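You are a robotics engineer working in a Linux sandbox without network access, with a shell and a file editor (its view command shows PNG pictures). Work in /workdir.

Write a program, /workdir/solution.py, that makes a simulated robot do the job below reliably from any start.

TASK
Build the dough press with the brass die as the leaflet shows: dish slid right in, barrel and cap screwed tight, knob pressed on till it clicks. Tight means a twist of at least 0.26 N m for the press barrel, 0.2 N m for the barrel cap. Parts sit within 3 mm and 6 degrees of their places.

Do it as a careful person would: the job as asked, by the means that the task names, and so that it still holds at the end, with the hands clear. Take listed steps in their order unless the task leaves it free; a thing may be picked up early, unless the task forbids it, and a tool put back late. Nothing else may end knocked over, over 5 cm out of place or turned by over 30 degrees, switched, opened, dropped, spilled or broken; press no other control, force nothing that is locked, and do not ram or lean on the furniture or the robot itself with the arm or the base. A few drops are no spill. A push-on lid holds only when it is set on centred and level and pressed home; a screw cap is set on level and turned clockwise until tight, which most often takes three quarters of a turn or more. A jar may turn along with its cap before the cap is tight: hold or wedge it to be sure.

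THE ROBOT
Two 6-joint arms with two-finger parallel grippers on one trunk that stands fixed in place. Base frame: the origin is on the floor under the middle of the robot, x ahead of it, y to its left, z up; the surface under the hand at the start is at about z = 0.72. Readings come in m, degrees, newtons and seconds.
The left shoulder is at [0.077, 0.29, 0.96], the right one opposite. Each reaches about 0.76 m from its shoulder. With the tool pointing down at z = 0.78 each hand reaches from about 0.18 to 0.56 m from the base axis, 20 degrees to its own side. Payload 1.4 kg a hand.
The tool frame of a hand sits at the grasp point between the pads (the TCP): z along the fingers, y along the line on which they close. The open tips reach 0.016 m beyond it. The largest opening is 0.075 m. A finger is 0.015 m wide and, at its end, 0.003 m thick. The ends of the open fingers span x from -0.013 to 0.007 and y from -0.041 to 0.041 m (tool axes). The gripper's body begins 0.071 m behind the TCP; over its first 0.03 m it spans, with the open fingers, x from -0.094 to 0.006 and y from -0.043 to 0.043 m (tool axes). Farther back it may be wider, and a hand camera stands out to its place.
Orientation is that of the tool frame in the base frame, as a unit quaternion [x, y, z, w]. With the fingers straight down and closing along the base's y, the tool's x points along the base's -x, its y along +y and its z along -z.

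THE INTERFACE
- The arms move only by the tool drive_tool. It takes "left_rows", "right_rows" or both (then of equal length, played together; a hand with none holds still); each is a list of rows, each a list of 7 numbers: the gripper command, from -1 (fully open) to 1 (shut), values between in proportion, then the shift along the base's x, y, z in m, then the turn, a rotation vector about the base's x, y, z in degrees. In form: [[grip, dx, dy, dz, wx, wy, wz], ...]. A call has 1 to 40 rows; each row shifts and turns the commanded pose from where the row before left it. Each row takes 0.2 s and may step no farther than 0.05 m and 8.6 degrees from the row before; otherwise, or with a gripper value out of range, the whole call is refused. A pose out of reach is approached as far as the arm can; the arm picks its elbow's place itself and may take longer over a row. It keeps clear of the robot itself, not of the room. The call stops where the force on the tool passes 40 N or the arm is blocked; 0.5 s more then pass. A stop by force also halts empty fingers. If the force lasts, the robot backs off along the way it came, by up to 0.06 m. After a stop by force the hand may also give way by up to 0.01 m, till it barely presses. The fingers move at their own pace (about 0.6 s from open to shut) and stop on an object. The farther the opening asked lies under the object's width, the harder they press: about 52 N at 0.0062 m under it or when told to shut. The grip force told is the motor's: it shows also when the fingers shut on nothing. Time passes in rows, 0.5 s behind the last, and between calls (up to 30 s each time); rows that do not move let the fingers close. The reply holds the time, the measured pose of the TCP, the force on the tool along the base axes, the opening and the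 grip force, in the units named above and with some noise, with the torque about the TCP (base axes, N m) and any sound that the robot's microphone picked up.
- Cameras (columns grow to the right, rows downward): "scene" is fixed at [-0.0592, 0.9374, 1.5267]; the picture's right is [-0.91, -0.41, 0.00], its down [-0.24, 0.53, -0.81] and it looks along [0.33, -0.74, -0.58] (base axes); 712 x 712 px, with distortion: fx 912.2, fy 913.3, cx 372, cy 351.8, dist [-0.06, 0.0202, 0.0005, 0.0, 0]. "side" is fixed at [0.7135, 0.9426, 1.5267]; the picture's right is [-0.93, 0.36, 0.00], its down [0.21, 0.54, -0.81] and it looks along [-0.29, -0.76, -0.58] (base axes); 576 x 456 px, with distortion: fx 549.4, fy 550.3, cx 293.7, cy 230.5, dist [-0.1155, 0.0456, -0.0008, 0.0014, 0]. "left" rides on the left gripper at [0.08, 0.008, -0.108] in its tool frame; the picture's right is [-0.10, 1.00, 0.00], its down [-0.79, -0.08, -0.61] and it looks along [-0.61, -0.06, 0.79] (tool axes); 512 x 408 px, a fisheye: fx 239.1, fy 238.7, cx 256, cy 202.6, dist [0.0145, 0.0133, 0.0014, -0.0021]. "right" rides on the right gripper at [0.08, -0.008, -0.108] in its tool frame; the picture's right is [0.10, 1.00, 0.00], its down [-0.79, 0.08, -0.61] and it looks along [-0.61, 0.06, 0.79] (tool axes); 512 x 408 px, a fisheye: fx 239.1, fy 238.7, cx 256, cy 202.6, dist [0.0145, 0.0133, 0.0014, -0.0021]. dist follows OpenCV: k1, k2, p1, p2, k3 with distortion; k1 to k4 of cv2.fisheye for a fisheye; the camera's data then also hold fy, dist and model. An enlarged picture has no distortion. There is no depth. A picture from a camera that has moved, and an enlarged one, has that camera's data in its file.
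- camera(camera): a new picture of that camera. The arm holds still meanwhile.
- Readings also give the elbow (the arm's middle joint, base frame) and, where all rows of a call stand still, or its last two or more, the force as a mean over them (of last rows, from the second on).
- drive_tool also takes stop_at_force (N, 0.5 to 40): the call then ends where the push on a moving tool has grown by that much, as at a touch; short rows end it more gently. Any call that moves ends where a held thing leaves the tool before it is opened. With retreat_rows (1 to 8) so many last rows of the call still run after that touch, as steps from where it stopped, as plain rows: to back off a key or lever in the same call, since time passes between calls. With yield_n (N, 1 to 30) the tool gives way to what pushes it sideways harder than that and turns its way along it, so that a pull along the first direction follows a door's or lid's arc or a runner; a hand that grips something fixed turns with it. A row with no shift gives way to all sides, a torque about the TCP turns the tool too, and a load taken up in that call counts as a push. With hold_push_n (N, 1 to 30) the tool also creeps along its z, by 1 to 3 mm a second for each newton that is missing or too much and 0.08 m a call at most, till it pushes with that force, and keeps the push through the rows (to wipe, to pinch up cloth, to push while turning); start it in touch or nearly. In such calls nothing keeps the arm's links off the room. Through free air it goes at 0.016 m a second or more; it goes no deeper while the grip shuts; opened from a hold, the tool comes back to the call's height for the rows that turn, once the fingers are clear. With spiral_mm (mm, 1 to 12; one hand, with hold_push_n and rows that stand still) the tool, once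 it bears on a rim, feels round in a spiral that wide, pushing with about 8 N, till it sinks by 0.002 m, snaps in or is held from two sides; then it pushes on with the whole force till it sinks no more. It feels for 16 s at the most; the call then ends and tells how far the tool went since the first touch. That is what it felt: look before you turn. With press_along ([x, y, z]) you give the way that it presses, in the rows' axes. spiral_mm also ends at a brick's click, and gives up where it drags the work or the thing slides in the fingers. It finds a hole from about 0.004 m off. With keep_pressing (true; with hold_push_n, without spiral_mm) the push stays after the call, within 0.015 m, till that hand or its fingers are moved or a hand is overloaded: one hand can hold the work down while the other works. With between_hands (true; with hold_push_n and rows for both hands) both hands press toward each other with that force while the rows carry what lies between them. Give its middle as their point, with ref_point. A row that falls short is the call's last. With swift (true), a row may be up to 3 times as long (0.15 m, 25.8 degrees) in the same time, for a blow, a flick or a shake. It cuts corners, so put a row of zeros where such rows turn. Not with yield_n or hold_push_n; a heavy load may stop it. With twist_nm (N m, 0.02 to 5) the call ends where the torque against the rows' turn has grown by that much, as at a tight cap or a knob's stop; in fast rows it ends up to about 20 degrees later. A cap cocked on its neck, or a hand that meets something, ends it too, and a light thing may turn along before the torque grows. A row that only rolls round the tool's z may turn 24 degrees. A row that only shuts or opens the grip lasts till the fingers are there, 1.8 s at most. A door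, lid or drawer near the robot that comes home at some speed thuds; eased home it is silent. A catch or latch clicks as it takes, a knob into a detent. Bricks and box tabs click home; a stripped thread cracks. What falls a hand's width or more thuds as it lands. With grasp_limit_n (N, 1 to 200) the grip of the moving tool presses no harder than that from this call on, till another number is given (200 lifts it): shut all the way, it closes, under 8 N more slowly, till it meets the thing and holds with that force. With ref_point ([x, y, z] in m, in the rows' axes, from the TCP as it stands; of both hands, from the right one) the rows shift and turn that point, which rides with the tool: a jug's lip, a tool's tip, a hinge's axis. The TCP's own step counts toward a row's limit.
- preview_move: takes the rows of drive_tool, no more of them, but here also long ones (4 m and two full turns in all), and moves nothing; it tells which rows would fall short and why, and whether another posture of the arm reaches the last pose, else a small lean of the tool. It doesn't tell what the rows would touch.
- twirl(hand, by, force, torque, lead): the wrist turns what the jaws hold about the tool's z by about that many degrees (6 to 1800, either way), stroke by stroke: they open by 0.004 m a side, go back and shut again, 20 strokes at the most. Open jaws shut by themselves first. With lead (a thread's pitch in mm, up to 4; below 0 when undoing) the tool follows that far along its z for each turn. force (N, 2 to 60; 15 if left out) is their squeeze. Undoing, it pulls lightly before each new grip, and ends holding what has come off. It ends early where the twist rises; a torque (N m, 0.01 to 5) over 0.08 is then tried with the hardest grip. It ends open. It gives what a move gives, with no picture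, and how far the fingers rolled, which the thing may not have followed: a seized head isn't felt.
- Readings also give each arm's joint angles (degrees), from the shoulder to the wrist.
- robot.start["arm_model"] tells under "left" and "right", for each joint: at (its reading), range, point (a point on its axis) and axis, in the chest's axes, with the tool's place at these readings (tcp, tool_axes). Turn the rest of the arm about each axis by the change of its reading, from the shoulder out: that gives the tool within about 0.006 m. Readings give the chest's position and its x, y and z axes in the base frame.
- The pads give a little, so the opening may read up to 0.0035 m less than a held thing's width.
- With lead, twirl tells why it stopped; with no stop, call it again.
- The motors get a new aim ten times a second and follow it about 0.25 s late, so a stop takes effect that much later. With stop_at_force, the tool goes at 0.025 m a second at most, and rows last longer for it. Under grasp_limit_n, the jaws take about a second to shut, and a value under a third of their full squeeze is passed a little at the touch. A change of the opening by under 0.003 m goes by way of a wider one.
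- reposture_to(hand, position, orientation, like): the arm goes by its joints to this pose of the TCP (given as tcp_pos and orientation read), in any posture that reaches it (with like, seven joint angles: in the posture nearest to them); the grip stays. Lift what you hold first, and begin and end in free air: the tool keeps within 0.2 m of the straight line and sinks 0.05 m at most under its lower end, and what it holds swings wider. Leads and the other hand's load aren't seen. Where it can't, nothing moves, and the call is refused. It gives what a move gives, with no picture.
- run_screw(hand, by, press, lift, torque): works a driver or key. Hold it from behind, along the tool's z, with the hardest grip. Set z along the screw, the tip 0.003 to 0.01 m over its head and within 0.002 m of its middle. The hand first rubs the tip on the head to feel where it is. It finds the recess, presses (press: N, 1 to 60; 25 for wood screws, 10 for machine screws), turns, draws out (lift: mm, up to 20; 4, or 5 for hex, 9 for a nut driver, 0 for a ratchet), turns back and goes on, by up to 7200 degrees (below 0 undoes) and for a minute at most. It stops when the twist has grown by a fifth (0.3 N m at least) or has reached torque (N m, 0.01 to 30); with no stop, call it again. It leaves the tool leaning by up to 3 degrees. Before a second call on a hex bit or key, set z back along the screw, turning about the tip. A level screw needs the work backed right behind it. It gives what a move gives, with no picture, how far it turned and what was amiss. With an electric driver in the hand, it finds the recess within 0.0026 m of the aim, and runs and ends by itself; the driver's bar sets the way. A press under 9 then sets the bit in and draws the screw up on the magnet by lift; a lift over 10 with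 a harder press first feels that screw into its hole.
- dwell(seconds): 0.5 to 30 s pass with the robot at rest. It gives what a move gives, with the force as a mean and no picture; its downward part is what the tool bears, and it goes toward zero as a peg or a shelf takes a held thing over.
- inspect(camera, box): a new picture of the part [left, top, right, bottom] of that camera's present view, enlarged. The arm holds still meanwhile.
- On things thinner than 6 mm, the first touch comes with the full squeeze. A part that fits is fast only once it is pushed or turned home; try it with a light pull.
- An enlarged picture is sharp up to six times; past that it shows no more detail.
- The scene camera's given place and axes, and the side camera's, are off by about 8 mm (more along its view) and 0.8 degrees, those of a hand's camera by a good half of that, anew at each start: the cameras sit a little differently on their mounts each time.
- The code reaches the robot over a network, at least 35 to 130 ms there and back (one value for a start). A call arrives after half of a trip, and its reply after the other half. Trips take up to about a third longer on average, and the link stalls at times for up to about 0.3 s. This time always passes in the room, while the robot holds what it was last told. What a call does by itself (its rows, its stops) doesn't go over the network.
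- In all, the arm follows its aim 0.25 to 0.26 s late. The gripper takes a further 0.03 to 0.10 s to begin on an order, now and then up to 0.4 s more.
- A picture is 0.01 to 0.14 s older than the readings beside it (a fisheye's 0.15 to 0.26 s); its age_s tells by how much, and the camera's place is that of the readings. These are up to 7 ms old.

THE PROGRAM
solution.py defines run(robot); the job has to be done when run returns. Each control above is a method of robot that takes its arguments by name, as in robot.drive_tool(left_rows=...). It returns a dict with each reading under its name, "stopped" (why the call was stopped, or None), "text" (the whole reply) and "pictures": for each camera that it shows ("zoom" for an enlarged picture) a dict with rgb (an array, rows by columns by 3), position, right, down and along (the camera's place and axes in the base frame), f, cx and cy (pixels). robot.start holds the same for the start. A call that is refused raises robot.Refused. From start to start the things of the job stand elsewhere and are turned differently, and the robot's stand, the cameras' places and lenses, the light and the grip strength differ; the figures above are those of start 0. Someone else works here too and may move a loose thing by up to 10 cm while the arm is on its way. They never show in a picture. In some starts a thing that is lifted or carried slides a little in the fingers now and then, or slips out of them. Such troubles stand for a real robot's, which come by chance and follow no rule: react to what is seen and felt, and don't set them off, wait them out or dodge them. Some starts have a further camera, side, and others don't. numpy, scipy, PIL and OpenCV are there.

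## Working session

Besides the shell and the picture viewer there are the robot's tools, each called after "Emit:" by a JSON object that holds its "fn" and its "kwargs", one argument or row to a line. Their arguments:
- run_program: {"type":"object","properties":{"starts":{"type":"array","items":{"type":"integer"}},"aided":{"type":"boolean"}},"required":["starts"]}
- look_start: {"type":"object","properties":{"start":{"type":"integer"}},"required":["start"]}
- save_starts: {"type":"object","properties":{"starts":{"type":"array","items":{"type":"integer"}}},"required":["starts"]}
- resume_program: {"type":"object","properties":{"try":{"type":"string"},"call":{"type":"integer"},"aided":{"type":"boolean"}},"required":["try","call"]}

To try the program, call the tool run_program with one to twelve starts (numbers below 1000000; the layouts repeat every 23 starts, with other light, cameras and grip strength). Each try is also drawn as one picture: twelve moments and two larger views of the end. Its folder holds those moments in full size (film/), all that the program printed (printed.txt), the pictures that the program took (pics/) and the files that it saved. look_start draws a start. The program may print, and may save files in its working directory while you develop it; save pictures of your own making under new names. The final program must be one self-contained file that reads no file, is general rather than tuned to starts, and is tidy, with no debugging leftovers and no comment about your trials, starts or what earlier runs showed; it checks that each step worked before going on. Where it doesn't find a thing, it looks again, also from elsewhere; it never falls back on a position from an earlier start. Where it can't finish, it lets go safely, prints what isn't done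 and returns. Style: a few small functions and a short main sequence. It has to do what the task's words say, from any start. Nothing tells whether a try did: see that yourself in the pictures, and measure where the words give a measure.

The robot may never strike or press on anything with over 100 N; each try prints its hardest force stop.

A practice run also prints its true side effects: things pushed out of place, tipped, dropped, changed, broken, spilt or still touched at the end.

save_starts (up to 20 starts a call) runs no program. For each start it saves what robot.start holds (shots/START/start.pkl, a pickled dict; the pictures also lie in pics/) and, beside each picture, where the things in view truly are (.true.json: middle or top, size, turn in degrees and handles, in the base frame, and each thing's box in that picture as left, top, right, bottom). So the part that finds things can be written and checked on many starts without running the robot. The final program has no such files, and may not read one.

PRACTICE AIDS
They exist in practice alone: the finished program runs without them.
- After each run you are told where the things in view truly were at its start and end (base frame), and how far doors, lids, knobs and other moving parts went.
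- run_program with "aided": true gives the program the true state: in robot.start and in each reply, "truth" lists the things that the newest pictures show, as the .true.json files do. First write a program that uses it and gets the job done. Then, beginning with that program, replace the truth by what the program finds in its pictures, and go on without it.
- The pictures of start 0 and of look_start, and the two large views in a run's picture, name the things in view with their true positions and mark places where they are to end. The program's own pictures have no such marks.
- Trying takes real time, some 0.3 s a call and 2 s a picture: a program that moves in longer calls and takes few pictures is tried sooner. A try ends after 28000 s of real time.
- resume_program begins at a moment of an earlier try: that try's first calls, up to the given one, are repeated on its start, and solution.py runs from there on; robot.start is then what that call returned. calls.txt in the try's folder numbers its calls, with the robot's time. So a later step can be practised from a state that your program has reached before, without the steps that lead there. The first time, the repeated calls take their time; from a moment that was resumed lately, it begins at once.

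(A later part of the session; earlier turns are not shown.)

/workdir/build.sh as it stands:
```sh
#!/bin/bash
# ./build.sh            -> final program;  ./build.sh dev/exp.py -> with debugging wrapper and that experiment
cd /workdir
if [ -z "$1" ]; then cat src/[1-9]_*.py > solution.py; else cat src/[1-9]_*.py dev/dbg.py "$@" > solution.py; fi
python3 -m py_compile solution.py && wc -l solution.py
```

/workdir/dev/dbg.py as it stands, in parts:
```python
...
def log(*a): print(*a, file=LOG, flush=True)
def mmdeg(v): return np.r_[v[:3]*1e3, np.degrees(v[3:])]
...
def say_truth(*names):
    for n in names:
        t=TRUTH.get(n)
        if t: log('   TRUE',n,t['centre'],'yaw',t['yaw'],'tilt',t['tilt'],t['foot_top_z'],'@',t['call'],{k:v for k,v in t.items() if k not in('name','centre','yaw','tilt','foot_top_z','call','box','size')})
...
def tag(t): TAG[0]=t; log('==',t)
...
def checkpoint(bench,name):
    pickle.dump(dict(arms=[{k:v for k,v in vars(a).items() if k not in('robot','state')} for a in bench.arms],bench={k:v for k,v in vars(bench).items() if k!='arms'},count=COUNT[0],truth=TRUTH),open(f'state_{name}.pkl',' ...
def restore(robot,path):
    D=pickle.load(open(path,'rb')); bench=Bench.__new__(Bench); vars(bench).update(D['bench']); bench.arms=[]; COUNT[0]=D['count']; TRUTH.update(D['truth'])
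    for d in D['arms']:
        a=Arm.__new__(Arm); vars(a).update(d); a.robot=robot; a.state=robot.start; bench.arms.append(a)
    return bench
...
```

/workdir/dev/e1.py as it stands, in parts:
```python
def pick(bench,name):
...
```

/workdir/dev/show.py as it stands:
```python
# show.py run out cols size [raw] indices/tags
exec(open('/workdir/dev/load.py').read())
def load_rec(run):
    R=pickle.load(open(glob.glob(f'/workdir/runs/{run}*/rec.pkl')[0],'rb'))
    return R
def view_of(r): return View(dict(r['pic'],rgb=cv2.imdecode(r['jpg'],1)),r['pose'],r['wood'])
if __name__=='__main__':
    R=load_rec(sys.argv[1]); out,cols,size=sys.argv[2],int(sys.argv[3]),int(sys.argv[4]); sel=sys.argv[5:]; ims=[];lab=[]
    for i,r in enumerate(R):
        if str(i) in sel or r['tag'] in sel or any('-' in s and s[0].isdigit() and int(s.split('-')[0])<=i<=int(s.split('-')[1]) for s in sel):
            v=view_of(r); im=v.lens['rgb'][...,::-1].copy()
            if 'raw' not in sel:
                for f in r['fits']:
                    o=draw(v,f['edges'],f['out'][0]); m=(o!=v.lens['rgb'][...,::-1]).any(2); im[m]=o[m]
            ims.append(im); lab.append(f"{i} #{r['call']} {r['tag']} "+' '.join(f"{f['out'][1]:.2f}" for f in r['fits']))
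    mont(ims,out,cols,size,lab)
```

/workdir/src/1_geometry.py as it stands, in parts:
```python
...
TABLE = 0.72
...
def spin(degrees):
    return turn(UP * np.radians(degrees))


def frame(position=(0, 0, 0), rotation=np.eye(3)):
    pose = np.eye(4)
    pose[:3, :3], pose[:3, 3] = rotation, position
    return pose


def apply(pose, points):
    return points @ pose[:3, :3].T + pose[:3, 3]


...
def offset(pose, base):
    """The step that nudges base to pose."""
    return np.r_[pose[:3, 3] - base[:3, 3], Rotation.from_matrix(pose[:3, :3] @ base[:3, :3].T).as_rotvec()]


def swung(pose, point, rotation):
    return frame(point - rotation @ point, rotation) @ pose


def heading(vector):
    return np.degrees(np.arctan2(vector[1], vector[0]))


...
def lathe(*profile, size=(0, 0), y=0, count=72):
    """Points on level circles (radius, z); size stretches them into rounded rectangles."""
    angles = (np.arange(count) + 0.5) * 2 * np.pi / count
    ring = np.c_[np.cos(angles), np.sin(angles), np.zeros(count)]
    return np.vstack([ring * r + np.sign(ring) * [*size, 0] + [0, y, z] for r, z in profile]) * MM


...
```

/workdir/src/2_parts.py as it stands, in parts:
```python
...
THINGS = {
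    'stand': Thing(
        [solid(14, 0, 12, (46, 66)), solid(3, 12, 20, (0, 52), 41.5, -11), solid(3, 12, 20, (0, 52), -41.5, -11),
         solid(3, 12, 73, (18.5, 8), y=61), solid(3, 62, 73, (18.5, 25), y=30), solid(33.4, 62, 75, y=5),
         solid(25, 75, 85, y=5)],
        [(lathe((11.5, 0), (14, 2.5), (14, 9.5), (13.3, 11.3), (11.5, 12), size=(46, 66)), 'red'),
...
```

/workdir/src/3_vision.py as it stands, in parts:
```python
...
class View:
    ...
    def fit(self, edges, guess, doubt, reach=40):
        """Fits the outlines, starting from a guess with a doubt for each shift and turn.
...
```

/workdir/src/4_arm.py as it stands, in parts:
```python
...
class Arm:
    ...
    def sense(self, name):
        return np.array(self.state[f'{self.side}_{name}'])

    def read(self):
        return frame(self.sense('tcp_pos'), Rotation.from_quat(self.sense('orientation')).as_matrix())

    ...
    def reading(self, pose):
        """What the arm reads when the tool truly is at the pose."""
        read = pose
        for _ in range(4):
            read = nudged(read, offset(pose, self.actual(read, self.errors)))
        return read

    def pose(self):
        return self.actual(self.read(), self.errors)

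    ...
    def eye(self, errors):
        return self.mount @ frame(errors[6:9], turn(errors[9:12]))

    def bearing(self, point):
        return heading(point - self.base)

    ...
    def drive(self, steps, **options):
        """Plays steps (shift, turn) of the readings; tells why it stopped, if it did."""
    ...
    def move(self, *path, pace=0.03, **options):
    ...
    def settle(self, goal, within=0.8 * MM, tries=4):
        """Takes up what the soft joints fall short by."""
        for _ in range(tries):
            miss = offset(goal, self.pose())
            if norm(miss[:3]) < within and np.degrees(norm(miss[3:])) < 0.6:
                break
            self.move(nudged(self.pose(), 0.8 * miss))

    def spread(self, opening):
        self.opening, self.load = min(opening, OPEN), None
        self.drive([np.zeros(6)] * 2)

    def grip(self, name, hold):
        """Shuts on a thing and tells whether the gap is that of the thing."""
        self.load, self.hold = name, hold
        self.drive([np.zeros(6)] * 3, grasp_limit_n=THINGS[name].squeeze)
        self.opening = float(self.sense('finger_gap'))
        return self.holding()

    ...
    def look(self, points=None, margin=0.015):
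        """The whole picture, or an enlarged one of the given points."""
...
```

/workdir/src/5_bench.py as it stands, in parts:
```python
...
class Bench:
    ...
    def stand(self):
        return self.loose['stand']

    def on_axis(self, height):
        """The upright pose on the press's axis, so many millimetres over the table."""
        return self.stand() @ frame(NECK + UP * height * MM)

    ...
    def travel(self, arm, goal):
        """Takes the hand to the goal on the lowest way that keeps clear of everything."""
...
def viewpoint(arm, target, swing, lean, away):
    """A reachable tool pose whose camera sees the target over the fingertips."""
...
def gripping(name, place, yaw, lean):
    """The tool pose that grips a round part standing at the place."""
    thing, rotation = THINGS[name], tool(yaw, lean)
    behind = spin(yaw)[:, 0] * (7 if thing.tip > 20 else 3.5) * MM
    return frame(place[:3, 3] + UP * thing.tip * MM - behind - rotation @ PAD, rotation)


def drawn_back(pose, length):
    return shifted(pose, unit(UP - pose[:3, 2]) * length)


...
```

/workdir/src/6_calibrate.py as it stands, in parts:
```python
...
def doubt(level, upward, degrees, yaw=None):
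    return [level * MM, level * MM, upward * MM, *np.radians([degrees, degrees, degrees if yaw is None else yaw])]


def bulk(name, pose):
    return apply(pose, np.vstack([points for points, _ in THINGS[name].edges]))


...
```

```bash
cd /workdir; cat > dev/sq.py <<'E'
import sys,re
# squeeze a log: join miss/TRUE lines onto the call line
out=[]
for l in open(sys.argv[1]):
    l=l.rstrip()
    m=re.match(r'\s+TRUE (\w+) \[(.*?)\] yaw (\S+) tilt (\S+) \[(.*?)\]',l)
    if m: out[-1]+=f" |{m[1][:3]} {[round(float(x)*1e3) for x in m[2].split(',')]} y{float(m[3]):.0f} t{m[4]}"
    elif l.startswith('   miss'): out[-1]+=' '+re.sub(r'\s+',' ',l)
    else: out.append(re.sub(r' p \[.*?(\S+)\]',r' z\1',l).replace(', ',','))
print('\n'.join(out))
E
python3 dev/sq.py runs/010_start0/log.txt | cut -c1-230; python3 dev/show.py 010 v/a.png 4 480 0 14 28 42
```

```text
== screw
#127 147.1 l n3  z872.4 F [-0.3,-0.6,1.0] T [0.02,0.02,-0.02] gap 62.2 0.1
#128 149.8 l n11  z861.8 F [-1.5,0.7,-0.7] T [-0.03,-0.02,-0.01] gap 62.2 0.2
#129 150.8 l n2  z864.0 F [-0.9,0.4,-0.1] T [-0.02,0.0,0.01] gap 62.2 0.1
#130 152.2 l n3 {'grasp_limit_n': 50} z863.9 F [0.2,1.2,0.7] T [-0.18,-0.01,-0.02] gap 46.3 52.3 |bar [415, 63, 856] y6 t0 |sta [410, 62, 762] y-89 t0
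#132 153.6 l n4  z864.2 F [0.8,0.5,0.7] T [-0.3,-0.09,0.08] gap 46.3 53.1  miss 30 [-0.34 0.46 -0.14 0.26 0.15 0.7 ] |bar [415, 62, 856] y-8 t0 |sta [410, 62, 762] y-89 t0
#134 155.1 l n4  z864.5 F [1.1,0.0,2.1] T [-0.12,0.16,0.0] gap 46.3 52.3  miss 15 [-0.12 0.1 -0.16 0.21 0.17 -0.16] |bar [415, 62, 856] y-24 t0 |sta [410, 62, 762] y-89 t0
#136 156.5 l n4  z864.6 F [-0.9,1.2,2.3] T [-0.23,0.0,0.05] gap 46.3 52.0  miss 0 [-0.19 -0.16 -0.34 -0.02 -0.25 -0. ] |bar [415, 62, 856] y-39 t0 |sta [410, 62, 762] y-89 t0
#138 158.0 l n4  z864.1 F [-2.2,1.3,0.7] T [0.05,0.02,0.04] gap 46.3 51.8  miss -15 [ 0.16 0.49 -0.96 0.02 -0.16 -0.3 ] |bar [415, 63, 856] y-55 t0 |sta [410, 62, 762] y-89 t0
#140 159.4 l n4  z864.2 F [-3.1,1.5,-0.5] T [-0.05,-0.15,0.04] gap 46.2 51.5  miss -30 [-0.7 -0.54 -0.83 0.33 -0.06 0.02] |bar [415, 63, 856] y-69 t0 |sta [410, 62, 762] y-89 t0
#142 160.9 l n4  z863.9 F [-2.5,1.3,-0.4] T [0.14,-0.46,0.06] gap 46.2 51.6  miss -45 [-0.19 0.47 -0.99 0.55 0.22 -0.27] |bar [415, 63, 856] y-85 t0 |sta [410, 62, 762] y-89 t0
#144 162.1 l n2  z864.4 F [-0.3,1.8,0.2] T [0.08,0.02,0.04] gap 62.1 0.1
CHECKPOINT s0 call 144
#145 166.5 l n19  z862.1 F [-0.7,0.9,-0.1] T [0.01,0.03,-0.01] gap 62.1 0.1
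#146 167.5 l n2  z862.0 F [-0.1,-0.3,-0.1] T [-0.02,-0.02,-0.06] gap 62.1 0.0
#147 168.5 l n2  z862.2 F [-0.6,1.1,-0.4] T [-0.04,-0.01,-0.03] gap 62.1 0.0
#148 169.4 l n2  z862.5 F [1.2,-0.6,-0.4] T [-0.01,0.02,-0.02] gap 62.1 0.0
#149 170.4 l n2  z863.2 F [0.7,-0.2,-0.6] T [0.02,0.0,0.0] gap 62.1 0.0
#150 171.8 l n3 {'grasp_limit_n': 50} z863.2 F [0.0,0.2,0.1] T [0.02,0.03,0.04] gap 46.0 52.0 |bar [415, 63, 856] y-85 t0 |sta [410, 62, 762] y-89 t0
#152 173.2 l n4  z863.9 F [1.8,-0.1,0.4] T [-0.36,-0.13,0.06] gap 46.0 51.6  miss 30 [-0.34 0.66 -0.41 0.42 0.27 0.49] |bar [415, 62, 856] y-100 t0 |sta [410, 62, 762] y-89 t0
#154 174.7 l n4  z863.7 F [1.7,-0.1,0.5] T [-0.03,0.16,0.04] gap 46.0 51.7  miss 15 [-0.04 0.9 -0.96 0.32 0.04 -0.25] |bar [415, 63, 856] y-115 t0 |sta [410, 62, 762] y-89 t0
#156 176.2 l n4  z863.8 F [-0.1,-0.9,-0.4] T [0.02,-0.19,0.04] gap 46.0 51.8  miss 0 [ 0.38 1.05 -1.06 0.39 -0. 0.17] |bar [415, 63, 856] y-130 t0 |sta [410, 62, 762] y-89 t0
#158 177.6 l n4  z863.7 F [-2.5,0.4,-0.3] T [0.27,-0.27,0.04] gap 46.0 52.0  miss -15 [ 0.05 1.1 -1.29 0.38 0.07 -0.25] |bar [415, 63, 855] y-146 t0 |sta [410, 62, 762] y-89 t0
#160 179.1 l n4  z863.8 F [-3.5,1.3,-0.1] T [0.19,-0.63,0.09] gap 46.0 51.8  miss -30 [ 0.16 0.86 -1.14 0.67 0.41 -0.23] |bar [415, 63, 855] y-161 t0 |sta [410, 62, 762] y-89 t0
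#162 180.6 l n4  z863.5 F [-3.9,1.4,-0.7] T [0.11,-0.62,0.04] gap 46.1 51.8  miss -45 [-0.32 0.94 -1.46 0.03 0.52 -0.24] |bar [415, 63, 855] y-176 t0 |sta [410, 62, 762] y-89 t0
#164 181.8 l n2  z864.7 F [-1.1,1.6,-0.3] T [0.02,-0.05,-0.05] gap 62.1 0.1
CHECKPOINT s1 call 164
#165 186.2 l n19  z868.7 F [1.5,-1.1,0.2] T [-0.02,0.01,0.0] gap 62.1 0.1
#166 187.2 l n2  z866.9 F [-3.7,3.1,0.7] T [-0.04,-0.06,0.05] gap 62.1 0.1
#167 188.1 l n2  z863.3 F [-2.4,2.3,-0.3] T [-0.05,0.01,-0.07] gap 62.1 0.1
#168 189.1 l n2  z863.4 F [-1.1,0.3,-1.1] T [0.0,-0.03,0.02] gap 62.1 0.0
#169 190.8 l n3 {'grasp_limit_n': 50} z862.9 F [-1.2,-0.9,0.5] T [0.08,-0.1,0.02] gap 46.0 52.0 |bar [415, 63, 855] y-177 t0 |sta [410, 62, 762] y-89 t0
#171 192.3 l n4  z863.1 F [-1.1,0.7,1.4] T [-0.17,-0.11,0.06] gap 46.0 51.2  miss 30 [-1.43 1.17 -1.18 0.6 0.25 0.75] |bar [415, 62, 855] y169 t0 |sta [410, 62, 762] y-89 t0
#173 193.8 l n4  z863.5 F [-0.1,0.2,1.0] T [0.01,-0.01,0.09] gap 46.0 52.0  miss 15 [-0.84 1.61 -1.12 0.53 0.24 -0.57] |bar [415, 63, 855] y153 t0 |sta [410, 62, 762] y-89 t0
#175 195.3 l n4  z863.5 F [-2.0,-0.4,-0.2] T [0.1,-0.19,0.08] gap 46.0 51.6  miss 0 [-0.83 1.95 -1.3 0.65 0.41 0.19] |bar [415, 63, 855] y138 t0 |sta [410, 62, 762] y-89 t0
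#177 196.7 l n4  z863.2 F [-2.9,1.7,0.7] T [0.19,-0.29,0.02] gap 46.0 51.1  miss -15 [-0.66 1.91 -1.72 0.72 0.3 -0.1 ] |bar [415, 63, 855] y123 t0 |sta [410, 62, 762] y-89 t0
#179 198.2 l n4  z863.2 F [-2.5,1.4,1.2] T [0.3,-0.47,0.03] gap 46.3 51.0  miss -30 [-0.46 2.16 -1.73 0.71 0.55 0.01] |bar [415, 63, 855] y108 t0 |sta [410, 62, 762] y-89 t0
#181 199.7 l n4  z863.3 F [-6.1,4.2,-0.1] T [-0.02,-0.82,0.08] gap 46.3 51.4  miss -45 [ 0.26 1.75 -1.53 0.65 0.94 -0.07] |bar [416, 63, 855] y92 t0 |sta [410, 62, 763] y-89 t0
#183 201.0 l n2  z865.2 F [-1.2,0.7,0.2] T [0.06,0.03,0.01] gap 62.1 0.0
CHECKPOINT s2 call 183
#184 205.3 l n19  z865.7 F [0.0,-1.1,0.6] T [-0.02,0.0,-0.01] gap 62.1 0.0
#185 206.3 l n2  z864.4 F [-1.1,0.9,0.2] T [0.01,-0.04,-0.01] gap 62.1 0.1
#186 207.3 l n2  z864.5 F [0.4,0.2,-0.1] T [0.0,0.02,-0.01] gap 62.1 0.1
#187 208.2 l n2  z864.3 F [0.4,-0.8,0.6] T [0.02,-0.03,0.01] gap 62.1 0.1
#188 209.6 l n3 {'grasp_limit_n': 50} z864.0 F [0.4,-0.2,0.3] T [0.0,-0.01,0.06] gap 46.2 51.9 |bar [415, 62, 855] y92 t0 |sta [410, 62, 762] y-89 t0
#190 211.1 l n4  z864.0 F [-0.8,-0.1,1.3] T [-0.14,-0.12,0.07] gap 46.2 52.2  miss 30 [-0.36 1.35 -0.28 0.51 0.62 0.73] |bar [415, 62, 855] y78 t0 |sta [410, 62, 762] y-89 t0
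#192 212.6 l n4  z864.2 F [-0.7,0.5,2.8] T [-0.2,-0.19,0.09] gap 46.2 51.5  miss 15 [-0.62 0.81 -0.44 0.41 0.01 -0.12] |bar [415, 62, 855] y62 t0 |sta [410, 62, 762] y-89 t0
#194 214.0 l n4  z864.4 F [-0.1,-0.1,2.5] T [0.07,-0.16,0.04] gap 46.2 51.6  miss 0 [-0.22 1.45 -0.49 0.28 -0.1 -0.09] |bar [415, 62, 854] y46 t0 |sta [410, 62, 762] y-89 t0
#196 215.5 l n4  z864.3 F [-3.8,1.4,2.0] T [0.22,-0.16,0.08] gap 46.2 51.4  miss -15 [-0.35 1.41 -0.67 0.5 0.15 0.01] |bar [415, 63, 854] y31 t0 |sta [410, 62, 762] y-89 t0
#198 217.0 l n4  z864.0 F [-5.0,1.4,0.3] T [0.1,-0.75,0.04] gap 46.2 51.3  miss -30 [-0.25 1.36 -0.97 0.52 0.36 -0.39] |bar [415, 62, 854] y16 t0 |sta [410, 62, 762] y-89 t0
#200 218.4 l n4  z863.9 F [-6.5,2.6,0.3] T [-0.05,-0.81,0.07] gap 46.2 50.9  miss -45 [-0.11 1.26 -0.97 0.6 0.52 0.01] |bar [415, 62, 854] y1 t0 |sta [410, 62, 763] y-89 t0
#202 219.5 l n2  z862.0 F [-0.4,0.6,0.2] T [0.03,-0.02,-0.02] gap 62.0 0.1
CHECKPOINT s3 call 202
#203 223.9 l n19  z863.9 F [-0.1,0.1,0.0] T [-0.02,0.01,-0.02] gap 62.0 0.0
#204 224.8 l n2  z863.8 F [-1.5,1.6,-0.5] T [-0.03,-0.03,-0.02] gap 62.0 0.1
#205 226.2 l n3 {'grasp_limit_n': 50} z863.9 F [-1.2,1.1,-0.3] T [0.0,0.0,-0.01] gap 46.0 52.4 |bar [415, 62, 854] y1 t0 |sta [410, 62, 762] y-89 t0
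#207 227.7 l n4  z864.1 F [-1.2,1.0,1.2] T [-0.45,-0.28,0.06] gap 46.0 52.3  miss 30 [ 0.25 0.55 -0.26 0.13 0.16 0.79] |bar [415, 62, 854] y-14 t0 |sta [410, 62, 762] y-89 t0
#209 229.1 l n4  z864.0 F [1.2,1.1,2.1] T [-0.13,0.11,-0.02] gap 46.0 51.7  miss 15 [-0.21 -0.5 -0.69 0.1 0.07 -0.28] |bar [415, 62, 854] y-30 t0 |sta [410, 62, 762] y-89 t0
#211 230.6 l n4  z864.4 F [-0.3,0.8,1.2] T [-0.26,-0.09,0.04] gap 46.0 52.2  miss 0 [ 0.19 0.14 -0.48 0.23 0.17 0.02] |bar [415, 62, 854] y-44 t0 |sta [410, 62, 762] y-89 t0
#213 232.1 l n4  z864.3 F [1.1,0.0,0.1] T [0.09,0.36,0.01] gap 46.0 52.0  miss -15 [ 0.07 0.18 -0.79 -0.15 -0.3 0.33] |bar [415, 62, 854] y-59 t0 |sta [410, 62, 762] y-89 t0
#215 233.6 l n4  z864.3 F [-0.5,0.8,0.0] T [0.17,0.22,0.06] gap 46.0 51.9  miss -30 [-0.21 -0.05 -0.77 0.11 -0.18 0.03] |bar [415, 62, 854] y-75 t0 |sta [410, 62, 762] y-89 t0
#217 235.0 l n4  z864.0 F [-1.2,0.4,0.0] T [0.24,0.1,0.0] gap 46.0 51.8  miss -45 [-0.48 0.26 -0.97 0.24 -0.14 -0.28] |bar [415, 62, 854] y-90 t0 |sta [410, 62, 762] y-89 t0
#219 236.3 l n2  z863.9 F [2.6,-1.9,-0.6] T [0.04,0.01,0.06] gap 61.9 0.0
CHECKPOINT s4 call 219
#220 240.7 l n19  z862.7 F [-4.1,2.6,-1.0] T [0.0,-0.04,0.01] gap 61.9 0.0
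#221 241.7 l n2  z864.0 F [-1.1,1.7,0.2] T [0.03,0.0,0.0] gap 61.9 0.0
#222 243.0 l n3 {'grasp_limit_n': 50} z863.9 F [1.5,-0.3,1.0] T [-0.02,0.09,-0.05] gap 45.7 51.7 |bar [415, 62, 854] y-90 t0 |sta [410, 62, 762] y-89 t0
#224 244.5 l n4  z864.1 F [1.4,1.0,-0.7] T [-0.15,0.01,0.06] gap 45.7 51.8  miss 30 [ 0.57 -0.05 -0.27 0.12 -0.07 0.8 ] |bar [415, 62, 854] y-104 t0 |sta [410, 62, 762] y-89 t0
#226 246.0 l n4  z863.9 F [0.7,-0.1,0.5] T [-0.35,-0.15,0.03] gap 45.7 52.3  miss 15 [ 0.3 -0.6 -0.79 0.09 -0.17 0.19] |bar [415, 62, 854] y-120 t0 |sta [410, 62, 762] y-89 t0
#228 247.4 l n4  z864.1 F [0.7,0.2,0.0] T [-0.02,0.19,0.01] gap 45.7 52.0  miss 0 [ 0.02 -0.75 -0.85 -0.02 -0.38 -0.25] |bar [415, 62, 853] y-135 t0 |sta [410, 62, 762] y-89 t0
#230 248.9 l n4  z864.2 F [-1.0,0.4,-0.1] T [-0.17,-0.09,0.05] gap 45.7 52.2  miss -15 [ 0.38 -0.21 -0.9 -0.15 -0.46 -0.17] |bar [415, 62, 853] y-151 t0 |sta [410, 62, 762] y-89 t0
#232 250.4 l n4  z864.1 F [-0.9,0.7,1.0] T [-0.05,0.11,0.01] gap 45.7 51.9  miss -30 [-0.3 -0.64 -0.97 0.12 -0.21 -0.12] |bar [415, 62, 853] y-165 t0 |sta [410, 62, 762] y-89 t0
#234 251.9 l n4  z863.5 F [-5.5,1.9,0.6] T [-0.2,-0.63,0.09] gap 45.7 52.0  miss -45 [-0.35 -0.32 -1.4 0.66 -0.15 -0.03] |bar [415, 62, 853] y179 t0 |sta [410, 62, 762] y-89 t0
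#236 253.2 l n2  z863.3 F [-2.0,0.1,-0.6] T [0.01,-0.04,0.04] gap 61.7 0.1
CHECKPOINT s5 call 236 |bar [415, 62, 853] y179 t0 |sta [410, 62, 762] y-89 t0
END calls 237 cpu 3
```

View /workdir/v/a.png

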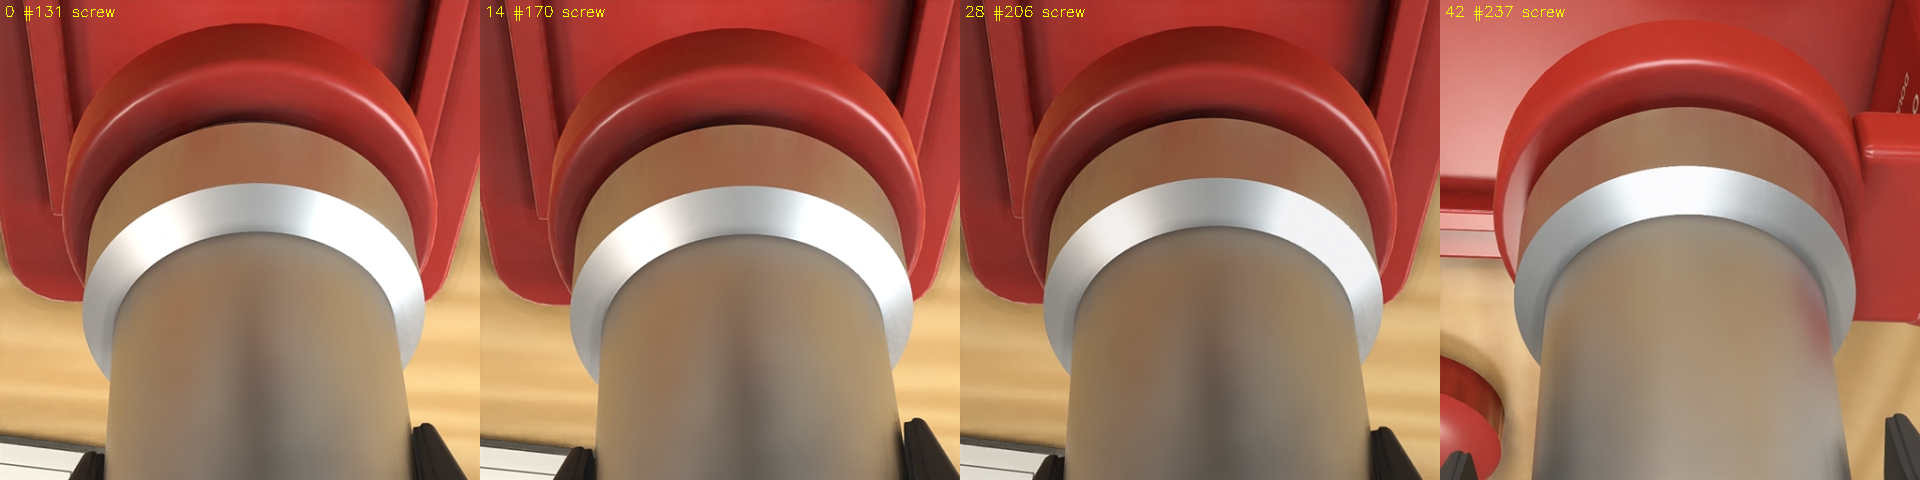

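```bash
cd /workdir; cat > dev/e3.py <<'E'
def swing_steps(arm,start,point,a,b,by=5):
    angles=np.linspace(a,b,int(np.ceil(abs(b-a)/by))+1)
    aims=[arm.reading(swung(start,point,spin(t))) for t in angles]
    return [offset(q,p) for p,q in zip(aims,aims[1:])]
@guarded
def run(robot):
    bench=restore(robot,'/workdir/runs/010_start0/state_s5.pkl'); arm=bench.arms[0]; tag('screw')
    mid=arm.bearing(bench.stand()[:3,3]); lean=20
    def at(y,z=79): return gripping('barrel',bench.on_axis(z),mid+y,lean)
    def peek():
        arm.look(apply(bench.on_axis(75),lathe((34,0),(29,22))),0.005); say_truth('barrel','stand')
    over=0
    for stroke in range(7):
        arm.move(*[at(y) for y in np.arange(-30,46,15)])
        arm.settle(at(45),tries=2); arm.grip('barrel',np.eye(4)); peek()
        start=arm.pose(); point=bench.on_axis(0)[:3,3]; y=0
        while y>-89:
            by=4 if over else 15
            arm.drive(swing_steps(arm,start,point,y,y-by)+[np.zeros(6)]*2); y-=by
            log('   miss',y,mmdeg(offset(arm.pose(),swung(start,point,spin(y)))))
            if arm.sense('wrist_torque')[2]>0.15 or over: over+=1; peek()
            if abs(TRUTH['stand']['yaw']+89)>8 or over>14: break
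        arm.spread(0.064); checkpoint(bench,f's{stroke}')
        if abs(TRUTH['stand']['yaw']+89)>8 or over>14: break
    peek()
E
./build.sh dev/e3.py
```

```text
701 solution.py
```

Emit:
{"fn": "resume_program", "kwargs": {
  "try": "010_start0",
  "call": 236,
  "aided": true
}}

```text
start 0: the program ran to its end; ended at 387 s after 104 calls; force stops 0; side effects: none; picture: runs/011_start0/film.png
truly, at the start (base frame, m): press stand middle [0.41, 0.062, 0.762], turned -89.0 degrees; catch dish middle [0.378, -0.179, 0.729], turned -71.0 degrees; stick die middle [0.332, 0.186, 0.726], turned -84.0 degrees; press gasket middle [0.314, 0.278, 0.734], turned -88.0 degrees; press plunger middle [0.485, -0.315, 0.787], turned 14.0 degrees; press barrel middle [0.429, 0.187, 0.774], turned 23.0 degrees; barrel cap middle [0.339, -0.072, 0.728], turned 1.0 degrees; palm knob middle [0.447, 0.324, 0.732], turned 130.0 degrees; gasket rest middle [0.314, 0.278, 0.726], turned -88.0 degrees; blue tray left inner wall middle [0.42, -0.388, 0.721], turned to 0.0 degrees (shut 90.0, open 0.0); noodle die middle [0.34, 0.345, 0.726], turned -90.0 degrees; blue tray left wall top middle [0.42, -0.415, 0.721], turned to 0.0 degrees (shut 90.0, open 0.0); blue tray left front ear middle [0.331, -0.441, 0.721], turned to 0.0 degrees (shut 90.0, open 0.0); blue tray left outer wall middle [0.42, -0.443, 0.721], turned to 0.0 degrees (shut 90.0, open 0.0); leaflet middle [0.659, 0.001, 0.853], turned -99.0 degrees; egg middle [0.707, -0.103, 1.076], turned 17.0 degrees
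truly, at the end (base frame, m): press stand middle [0.409, 0.065, 0.762], turned -94.0 degrees; catch dish middle [0.378, -0.179, 0.729], turned -71.0 degrees; press plunger middle [0.485, -0.315, 0.787], turned 14.0 degrees; press barrel middle [0.414, 0.064, 0.85], turned -12.0 degrees; barrel cap middle [0.339, -0.072, 0.728], turned 1.0 degrees; palm knob middle [0.447, 0.324, 0.732], turned 130.0 degrees; leaflet middle [0.659, 0.001, 0.853], turned -99.0 degrees; gasket rest middle [0.314, 0.278, 0.726], turned -88.0 degrees; blue tray left front ear middle [0.331, -0.441, 0.721], turned to 0.0 degrees (shut 90.0, open 0.0); noodle die middle [0.34, 0.345, 0.726], turned -90.0 degrees; blue tray front wall middle [0.329, -0.57, 0.721], turned to 0.0 degrees (shut 90.0, open 0.0); blue tray left wall top middle [0.42, -0.415, 0.721], turned to 0.0 degrees (shut 90.0, open 0.0); blue tray left outer wall middle [0.42, -0.443, 0.721], turned to 0.0 degrees (shut 90.0, open 0.0); blue tray left inner wall middle [0.42, -0.388, 0.721], turned to 0.0 degrees (shut 90.0, open 0.0); blue tray middle [0.42, -0.57, 0.721], turned -90.0 degrees; blue tray left back ear middle [0.509, -0.441, 0.721], turned to 0.0 degrees (shut 90.0, open 0.0)
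truly, parts that move: blue tray left inner wall turns from 90 (shut) to 0 (open) degrees: 0 at the start, 0 to 0 on the way, 0 at the end; blue tray left wall top turns from 90 (shut) to 0 (open) degrees: 0 at the start, 0 to 0 on the way, 0 at the end; blue tray left front ear turns from 90 (shut) to 0 (open) degrees: 0 at the start, 0 to 0 on the way, 0 at the end; blue tray left outer wall turns from 90 (shut) to 0 (open) degrees: 0 at the start, 0 to 0 on the way, 0 at the end; blue tray front wall turns from 90 (shut) to 0 (open) degrees: 0 at the start, 0 to 0 on the way, 0 at the end; blue tray left back ear turns from 90 (shut) to 0 (open) degrees: 0 at the start, 0 to 0 on the way, 0 at the end
```

```bash
cd /workdir; python3 dev/sq.py runs/011_start0/log.txt | cut -c1-230
```

```text
== screw
#237 257.6 l n19  z860.4 F [1.3,-1.5,0.5] T [0.01,0.02,-0.03] gap 61.6 0.2
#238 258.5 l n2  z860.4 F [-1.1,0.2,-0.4] T [-0.04,-0.01,-0.03] gap 61.6 0.0
#239 259.5 l n2  z861.1 F [-0.8,0.7,-0.5] T [0.0,0.0,-0.04] gap 61.6 0.0
#240 260.9 l n3 {'grasp_limit_n': 50} z861.0 F [-1.3,0.7,-0.2] T [-0.15,-0.1,0.01] gap 45.9 51.4 |bar [415, 62, 853] y179 t0 |sta [410, 62, 762] y-89 t0
#242 262.6 l n5  z861.6 F [-0.9,1.0,0.1] T [-0.3,-0.14,0.09] gap 45.9 51.5  miss -15 [ 0.07 -0.33 0.27 0.02 0.17 1.04]
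#243 264.1 l n5  z861.8 F [2.2,-1.2,0.3] T [-0.09,0.23,0.03] gap 45.9 51.5  miss -30 [-0.12 -0.25 0.16 0.1 0.03 0.57]
#244 265.7 l n5  z861.6 F [-1.0,-0.1,0.2] T [-0.17,-0.02,0.11] gap 45.9 52.3  miss -45 [-0.3 0.27 -0.29 0.02 0.02 0.51]
#245 267.3 l n5  z861.6 F [-1.4,0.5,-0.3] T [-0.09,0.04,0.03] gap 45.9 52.3  miss -60 [-0.59 0.25 -0.42 0.07 0.08 0.42]
#246 268.9 l n5  z861.6 F [-2.8,0.4,-1.2] T [-0.03,-0.28,0.1] gap 45.9 51.7  miss -75 [-1. 0.36 -0.47 0.08 0.05 0.76]
#247 270.4 l n5  z861.4 F [-2.8,0.7,0.5] T [-0.04,-0.01,-0.01] gap 45.9 51.9  miss -90 [-1.72 0.36 -0.61 0.16 -0.06 0.38]
#248 271.7 l n2  z862.3 F [-1.4,0.5,-0.7] T [0.04,0.03,0.07] gap 63.8 0.1
CHECKPOINT s0 call 248
#249 276.1 l n19  z861.4 F [1.0,0.4,0.4] T [0.01,0.01,0.0] gap 63.8 0.1
#250 277.1 l n2  z861.1 F [-0.1,0.0,-0.4] T [0.0,0.03,-0.02] gap 63.8 0.1
#251 278.4 l n3 {'grasp_limit_n': 50} z861.1 F [-1.2,1.4,-0.1] T [-0.51,-0.3,-0.01] gap 45.9 51.7 |bar [415, 62, 853] y90 t0 |sta [410, 62, 762] y-89 t0
#253 280.1 l n5  z861.2 F [0.5,1.3,2.6] T [-0.35,-0.13,0.04] gap 45.9 51.9  miss -15 [ 0.2 -0.12 -0.24 0.04 0.41 0.57]
#254 281.7 l n5  z861.5 F [0.0,-0.7,1.1] T [-0.21,-0.06,0.06] gap 45.9 52.0  miss -30 [ 0.27 -0.13 -0.25 0.17 0.34 0.32]
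#255 283.3 l n5  z861.8 F [0.7,0.0,0.2] T [-0.07,0.26,-0.01] gap 45.9 51.2  miss -45 [-0.51 -0.72 -0.19 0.16 0.15 0.76]
#256 284.8 l n5  z861.6 F [-1.4,1.3,0.4] T [-0.1,-0.26,0.06] gap 45.9 51.9  miss -60 [-0.76 -0.46 -0.54 0.2 0.14 0.14]
#257 286.4 l n5  z861.6 F [-2.7,0.7,0.5] T [0.07,-0.34,0.04] gap 45.9 51.8  miss -75 [-0.64 0.02 -0.53 0.49 0.13 0.01]
#258 288.0 l n5  z861.5 F [-2.2,0.0,-0.4] T [0.2,0.04,0.02] gap 45.9 52.1  miss -90 [-1.13 0.26 -0.6 0.36 -0.03 0.14]
#259 289.1 l n2  z861.5 F [-2.6,1.4,-0.9] T [0.04,0.03,0.03] gap 63.7 0.0
CHECKPOINT s1 call 259
#260 293.5 l n19  z861.3 F [-1.0,1.3,-0.8] T [-0.03,-0.02,-0.04] gap 63.7 0.0
#261 294.5 l n2  z858.3 F [-2.1,0.9,-0.3] T [-0.01,-0.02,0.02] gap 63.7 0.1
#262 295.4 l n2  z858.7 F [-0.8,1.0,-1.5] T [-0.04,-0.02,-0.03] gap 63.7 0.0
#263 297.0 l n3 {'grasp_limit_n': 50} z859.2 F [0.7,1.3,-0.2] T [-0.46,-0.15,-0.07] gap 45.6 51.9 |bar [415, 62, 852] y-1 t0 |sta [410, 62, 762] y-89 t0
#265 298.7 l n5  z859.6 F [1.9,-1.2,0.1] T [-0.18,0.19,0.03] gap 45.6 51.8  miss -15 [-0.11 -0.43 0.07 -0.03 0.16 1.14]
#266 300.3 l n5  z859.7 F [0.6,-0.3,0.3] T [-0.18,-0.02,0.05] gap 45.6 51.6  miss -30 [-0.56 -0.57 -0.12 0.01 0.16 0.91]
#267 301.8 l n5  z859.7 F [1.5,-0.3,-0.4] T [-0.18,-0.08,-0.01] gap 45.6 52.2  miss -45 [ 0.08 0.33 -0.29 0.27 0.42 0.65]
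#268 303.4 l n5  z859.5 F [-0.3,-0.1,-1.1] T [0.06,0.18,0.03] gap 45.6 51.7  miss -60 [-0.41 -0.19 -0.67 0.1 0.07 0.91]
#269 305.0 l n5  z859.5 F [-0.7,0.7,0.0] T [0.06,0.06,0.02] gap 45.6 52.0  miss -75 [-0.64 -0.02 -0.65 0.4 0.25 0.87]
#270 306.6 l n5  z859.4 F [-2.1,0.4,-0.8] T [0.17,-0.08,0.04] gap 45.6 51.8  miss -90 [-0.84 0.39 -0.7 0.44 0.02 0.41]
#271 307.7 l n2  z861.9 F [-1.9,-0.4,-0.9] T [0.04,-0.04,0.03] gap 63.8 0.2
CHECKPOINT s2 call 271
#272 312.1 l n19  z863.4 F [-1.5,1.7,-0.1] T [0.0,0.0,-0.02] gap 63.8 0.1
#273 313.1 l n2  z861.4 F [-1.0,0.3,0.9] T [0.05,-0.02,0.02] gap 63.8 0.0
#274 314.4 l n3 {'grasp_limit_n': 50} z861.4 F [-0.3,0.3,0.0] T [0.04,0.03,-0.02] gap 45.9 52.6 |bar [415, 62, 852] y-91 t0 |sta [410, 62, 762] y-89 t0
#276 316.1 l n5  z861.8 F [0.4,0.0,1.3] T [-0.25,-0.15,0.09] gap 45.9 52.1  miss -15 [ 0. -0.11 0.05 -0.05 0.3 1.02]
#277 317.7 l n5  z862.2 F [1.3,0.2,1.9] T [-0.12,0.17,0.02] gap 45.9 52.0  miss -30 [-0.4 -0.68 0.14 0.11 0.23 0.55]
#278 319.3 l n5  z862.2 F [0.2,1.0,1.3] T [-0.19,-0.13,0.05] gap 45.9 51.8  miss -45 [-0.6 -0.5 -0.01 0.48 0.55 1.02]
#279 320.9 l n5  z861.9 F [-1.0,0.5,0.2] T [-0.04,-0.02,0.02] gap 45.9 52.3  miss -60 [-0.91 0.03 -0.47 0.5 0.43 0.66]
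#280 322.5 l n5  z861.9 F [-1.3,0.4,-0.5] T [0.15,0.05,-0.03] gap 45.9 51.8  miss -75 [-1.12 0.41 -0.51 0.6 0.23 0.49]
#281 324.1 l n5  z861.7 F [-4.2,1.2,-1.8] T [-0.01,-0.71,0.08] gap 45.9 52.1  miss -90 [-1.23 0.57 -0.62 0.76 0.13 0.42]
#282 325.2 l n2  z862.1 F [-1.3,0.1,-0.4] T [0.01,-0.06,0.01] gap 63.7 0.0
CHECKPOINT s3 call 282
#283 329.6 l n19  z862.0 F [-1.6,0.6,0.3] T [-0.02,-0.01,0.02] gap 63.7 0.1
#284 330.6 l n2  z860.9 F [-0.7,0.7,-0.8] T [0.0,0.0,-0.07] gap 63.7 0.0
#285 332.0 l n3 {'grasp_limit_n': 50} z860.9 F [0.4,0.7,0.1] T [0.01,0.02,-0.01] gap 45.8 52.2 |bar [415, 62, 851] y179 t0 |sta [410, 62, 762] y-89 t0
#287 333.6 l n5  z861.2 F [-1.1,1.7,0.4] T [-0.3,-0.18,0.09] gap 45.8 51.9  miss -15 [-0.2 -0.33 -0.04 0.01 0.07 1.04]
#288 335.2 l n5  z861.6 F [0.6,-1.2,0.1] T [0.06,0.24,0.01] gap 45.8 51.8  miss -30 [-0.17 -0.06 0.07 0.12 0.19 0.7 ]
#289 336.8 l n5  z861.4 F [-0.2,0.5,1.3] T [-0.03,-0.08,0.09] gap 45.8 52.4  miss -45 [-0.14 0.34 -0.36 0.15 0.4 0.53]
#290 338.3 l n5  z861.6 F [-1.2,0.0,-0.3] T [0.07,0.02,0.01] gap 45.8 52.0  miss -60 [-0.31 0.51 -0.32 0.16 0.23 0.41]
#291 339.9 l n5  z861.6 F [-1.7,0.6,0.7] T [0.02,0.02,0.0] gap 45.8 51.6  miss -75 [-0.89 -0.09 -0.33 0.37 0.22 0.65]
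#292 341.5 l n5  z861.2 F [-1.3,1.5,0.6] T [0.04,-0.08,-0.01] gap 45.8 52.3  miss -90 [-1.02 0.58 -0.66 0.58 0.06 0.68]
#293 342.6 l n2  z862.5 F [-1.4,0.1,0.3] T [-0.02,0.01,-0.01] gap 63.8 0.1
CHECKPOINT s4 call 293
#294 347.0 l n19  z860.2 F [-1.4,1.9,-1.1] T [-0.03,0.0,-0.03] gap 63.8 0.0
#295 348.0 l n2  z861.0 F [0.5,0.4,-0.6] T [-0.04,-0.04,-0.02] gap 63.8 0.0
#296 349.3 l n3 {'grasp_limit_n': 50} z860.8 F [-0.6,0.9,-0.5] T [0.1,0.1,0.0] gap 45.8 51.3 |bar [415, 62, 851] y90 t0 |sta [410, 62, 762] y-89 t0
#298 351.0 l n5  z860.8 F [-2.4,3.3,0.2] T [-0.28,0.11,0.04] gap 45.8 52.0  miss -15 [-0.28 -0.78 -0.33 0.09 0.16 0.69]
#299 352.6 l n5  z861.3 F [1.1,-0.7,0.9] T [-0.31,-0.15,0.01] gap 45.8 51.9  miss -30 [-0.35 -0.64 -0.13 0.07 0.35 0.55]
#300 354.2 l n5  z861.6 F [0.0,-0.2,0.6] T [-0.11,-0.18,0.08] gap 45.8 51.7  miss -45 [-0.49 -0.62 -0.03 0.26 0.34 0.64]
#301 355.7 l n5  z861.5 F [-0.9,0.9,-0.1] T [-0.03,0.21,0.04] gap 45.8 51.9  miss -60 [-1.04 -0.73 -0.27 0.32 0.09 0.68]
#302 357.3 l n5  z861.4 F [0.3,-0.1,-2.6] T [0.09,0.04,0.0] gap 45.8 52.3  miss -75 [-1.8 -0.97 -0.36 0.58 0.07 0.55]
#303 358.9 l n5  z861.2 F [-3.0,0.1,-0.7] T [0.19,-0.32,0.32] gap 45.8 52.4  miss -90 [-1.51 0.35 -0.46 0.82 0.08 1.97] |bar [415, 62, 850] y2 t0 |sta [410, 62, 762] y-89 t0
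#305 360.1 l n2  z861.3 F [0.0,-0.3,-0.6] T [0.07,0.0,0.04] gap 63.8 0.0
CHECKPOINT s5 call 305
#306 364.5 l n19  z861.1 F [-0.4,1.0,0.1] T [0.0,0.01,-0.02] gap 63.8 0.1
#307 365.5 l n2  z862.0 F [-0.6,1.1,0.5] T [0.03,-0.04,-0.02] gap 63.8 0.0
#308 366.5 l n2  z862.0 F [2.1,-0.8,0.1] T [0.01,0.03,0.03] gap 63.8 0.1
#309 367.9 l n3 {'grasp_limit_n': 50} z861.3 F [0.0,0.2,0.9] T [-0.05,0.05,-0.04] gap 45.9 51.9 |bar [415, 62, 850] y2 t0 |sta [410, 62, 762] y-89 t0
#311 369.1 l n3  z861.4 F [-0.7,-0.2,1.2] T [-0.34,-0.25,0.31] gap 45.9 52.3  miss -4 [ 0.1 -0.34 0.07 -0.03 0.06 2.84] |bar [415, 62, 850] y1 t0 |sta [410, 62, 762] y-89 t0
#313 370.4 l n3  z861.6 F [2.0,-3.2,3.0] T [0.16,0.09,0.73] gap 45.9 51.7  miss -8 [ 0.53 0.3 0.15 -0.18 -0.16 3.81] |bar [415, 62, 850] y-3 t0 |sta [410, 62, 762] y-89 t0
#315 371.7 l n3  z861.6 F [1.0,-2.6,0.9] T [0.22,0.02,0.84] gap 45.9 52.3  miss -12 [ 0.16 -0.34 0.07 -0.29 -0.16 5.14] |bar [415, 62, 850] y-5 t0 |sta [410, 62, 762] y-89 t0
#317 373.0 l n3  z861.4 F [-1.2,-2.1,0.7] T [0.21,-0.07,1.01] gap 45.8 51.8  miss -16 [ 0.35 -0.7 -0.32 -0.84 -0.61 6.18] |bar [415, 62, 850] y-6 t0 |sta [410, 62, 762] y-89 t0
#319 374.3 l n3  z861.6 F [1.5,-2.1,0.5] T [0.17,0.01,0.9] gap 46.2 52.2  miss -20 [ 0.68 -1.06 -0.22 -0.83 -0.45 5.44] |bar [415, 63, 850] y-7 t0 |sta [410, 63, 762] y-89 t0
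#321 375.6 l n3  z861.9 F [0.2,-0.6,0.6] T [-0.03,0.01,0.68] gap 46.3 52.2  miss -24 [ 1.97 -1.4 -0. -0.68 -0.45 4.49] |bar [415, 63, 850] y-7 t0 |sta [410, 63, 762] y-89 t0
#323 376.8 l n3  z862.0 F [0.1,-0.3,0.3] T [0.11,0.05,0.38] gap 46.0 52.2  miss -28 [ 2.26 -1.92 0.05 -0.32 -0.42 2.96] |bar [415, 63, 850] y-7 t0 |sta [410, 63, 762] y-89 t0
#325 378.1 l n3  z862.1 F [0.0,-1.8,0.5] T [0.08,-0.08,0.51] gap 45.7 51.8  miss -32 [ 3.42 -2.13 0.07 -0.35 -0.73 3.34] |bar [415, 63, 850] y-7 t0 |sta [410, 63, 762] y-89 t0
#327 379.4 l n3  z862.2 F [-2.6,-0.5,-0.9] T [0.21,-0.17,0.99] gap 45.7 51.0  miss -36 [ 3.66 -1.93 0.1 -0.63 -0.41 5.77] |bar [415, 63, 850] y-8 t0 |sta [410, 63, 762] y-90 t0
#329 380.7 l n3  z862.1 F [0.1,-2.3,0.3] T [0.14,-0.11,1.0] gap 45.7 50.8  miss -40 [ 2.79 -2.41 -0.07 -0.76 -0.27 6.42] |bar [414, 63, 850] y-10 t0 |sta [409, 64, 762] y-91 t0
#331 381.9 l n3  z862.2 F [0.0,-1.6,1.3] T [-0.07,-0.1,1.03] gap 45.8 51.8  miss -44 [ 2.08 -1.97 -0.05 -0.87 -0.11 7.08] |bar [414, 64, 850] y-12 t0 |sta [409, 64, 762] y-93 t0
#333 383.2 l n3  z862.3 F [-0.5,-1.0,-0.2] T [-0.03,-0.02,0.9] gap 46.2 51.8  miss -48 [ 1.04 -1.49 0.04 -0.59 0.12 6.32] |bar [414, 64, 850] y-12 t0 |sta [409, 65, 762] y-94 t0
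#335 384.5 l n3  z862.0 F [-1.1,0.6,-0.3] T [-0.12,0.04,0.65] gap 46.3 51.8  miss -52 [-0.13 -1.28 -0.26 -0.16 0.31 4.62] |bar [414, 64, 850] y-12 t0 |sta [409, 65, 762] y-94 t0
#337 385.8 l n3  z862.0 F [-1.4,-0.3,-0.3] T [0.06,0.02,0.44] gap 46.1 51.6  miss -56 [-0.21 -1.34 -0.3 -0.04 0.2 3.31] |bar [414, 64, 850] y-12 t0 |sta [409, 65, 762] y-94 t0
#339 387.0 l n2  z862.2 F [0.5,-0.6,0.4] T [0.0,0.04,0.04] gap 64.0 0.0
CHECKPOINT s6 call 339 |bar [414, 64, 850] y-12 t0 |sta [409, 65, 762] y-94 t0
END calls 340 cpu 2
```

```bash
cd /workdir; python3 - <<'E'
s=open('dev/e1.py').read()
open('dev/common.py','w').write(s[:s.index('@guarded')]+'''def swing_steps(arm,start,point,a,b,by=5):
    angles=np.linspace(a,b,int(np.ceil(abs(b-a)/by))+1)
    aims=[arm.reading(swung(start,point,spin(t))) for t in angles]
    return [offset(q,p) for p,q in zip(aims,aims[1:])]
def restand(bench,arm):
    bench.travel(arm,viewpoint(arm,bench.on_axis(60)[:3,3],0,20,0.33))
    view=arm.look(bulk('stand',bench.stand()),0.02); p,s,_=view.fit(THINGS['stand'].edges,bench.stand(),doubt(8,1,0.3,5))
    bench.loose['stand']=frame([*p[:2,3],TABLE],spin(heading(p[:3,0])))
''')
E
cat > dev/e4.py <<'E'
@guarded
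def run(robot):
    bench=restore(robot,'/workdir/runs/011_start0/state_s6.pkl'); arm=bench.arms[0]; tag('stand')
    arm.opening=0.075; arm.move(drawn_back(arm.pose(),0.06)); restand(bench,arm)
    for name in('plunger','cap','knob'):
        th=THINGS[name]
        arm,yaw=pick(bench,name); tag('over '+name)
        bench.travel(arm,over(bench,arm,th.rim+12,yaw))
        for h in(12,4):
            arm.settle(over(bench,arm,th.rim+h,0)); part=arm.pose()@arm.hold
            view=arm.look(np.vstack([apply(part,lathe((27,0),(27,20))),apply(bench.on_axis(175),lathe((24,0)))]),0.006)
            view.fit(th.edges,part,doubt(3,3,2)); log('   believed',part[:3,3]*1e3,bench.on_axis(0)[:3,3]*1e3); say_truth(name,'barrel','plunger')
        arm.look()
        checkpoint(bench,'over_'+name)
        tag('down '+name)
        h=th.rim+1
        while h>th.seat-4:
            goal=over(bench,arm,h,0); arm.move(goal,pace=0.004); log('   miss',h,mmdeg(offset(arm.pose(),goal)))
            if arm.pose()[2,3]-goal[2,3]>0.0045: break
            h-=3 if h>th.rim-16 or h<th.seat+24 else 10
        box=apply(bench.on_axis(170),lathe((28,0),(20,75)))
        view=arm.look(box,0.005); say_truth(name,'stand'); checkpoint(bench,'down_'+name)
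        if name=='knob':
            for f in(5,10,15,20,25,30):
                arm.drive([np.zeros(6)]*8,hold_push_n=f,press_along=[0,0,-1]); arm.look(box,0.005); say_truth(name,'plunger')
                if 'click' in arm.state['text']: break
        if name=='cap':
            mid=arm.bearing(bench.stand()[:3,3]); lean=np.degrees(np.arccos(-arm.pose()[2,2])); z=(arm.pose()@arm.hold)[2,3]*1e3-720; log('z',z,lean)
            def at(y): return gripping('cap',bench.on_axis(z+1),mid+y,lean)
            y0=heading(-arm.pose()[:3,0])-mid
            for stroke in range(16):
                stop=arm.drive(swing_steps(arm,arm.pose(),bench.on_axis(0)[:3,3],0,-50-y0,4)+[np.zeros(6)]*2,twist_nm=0.3)
                arm.look(box,0.005); say_truth(name,'stand')
                if stop: arm.drive([np.zeros(6)]*3); break
                z-=(50+y0)/180; arm.spread(0.07)
                arm.move(*[at(y) for y in np.arange(-30,51,20)]); arm.settle(at(50),tries=1); arm.grip('cap',np.eye(4)); y0=50
        arm.spread(arm.opening+0.014); bench.built.append(name)
        arm.move(drawn_back(arm.pose(),0.04),pace=0.012)
        view=arm.look(box,0.005); say_truth(name,'stand')
        checkpoint(bench,'done_'+name)
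E
./build.sh dev/common.py dev/e4.py
```

```text
747 solution.py
```

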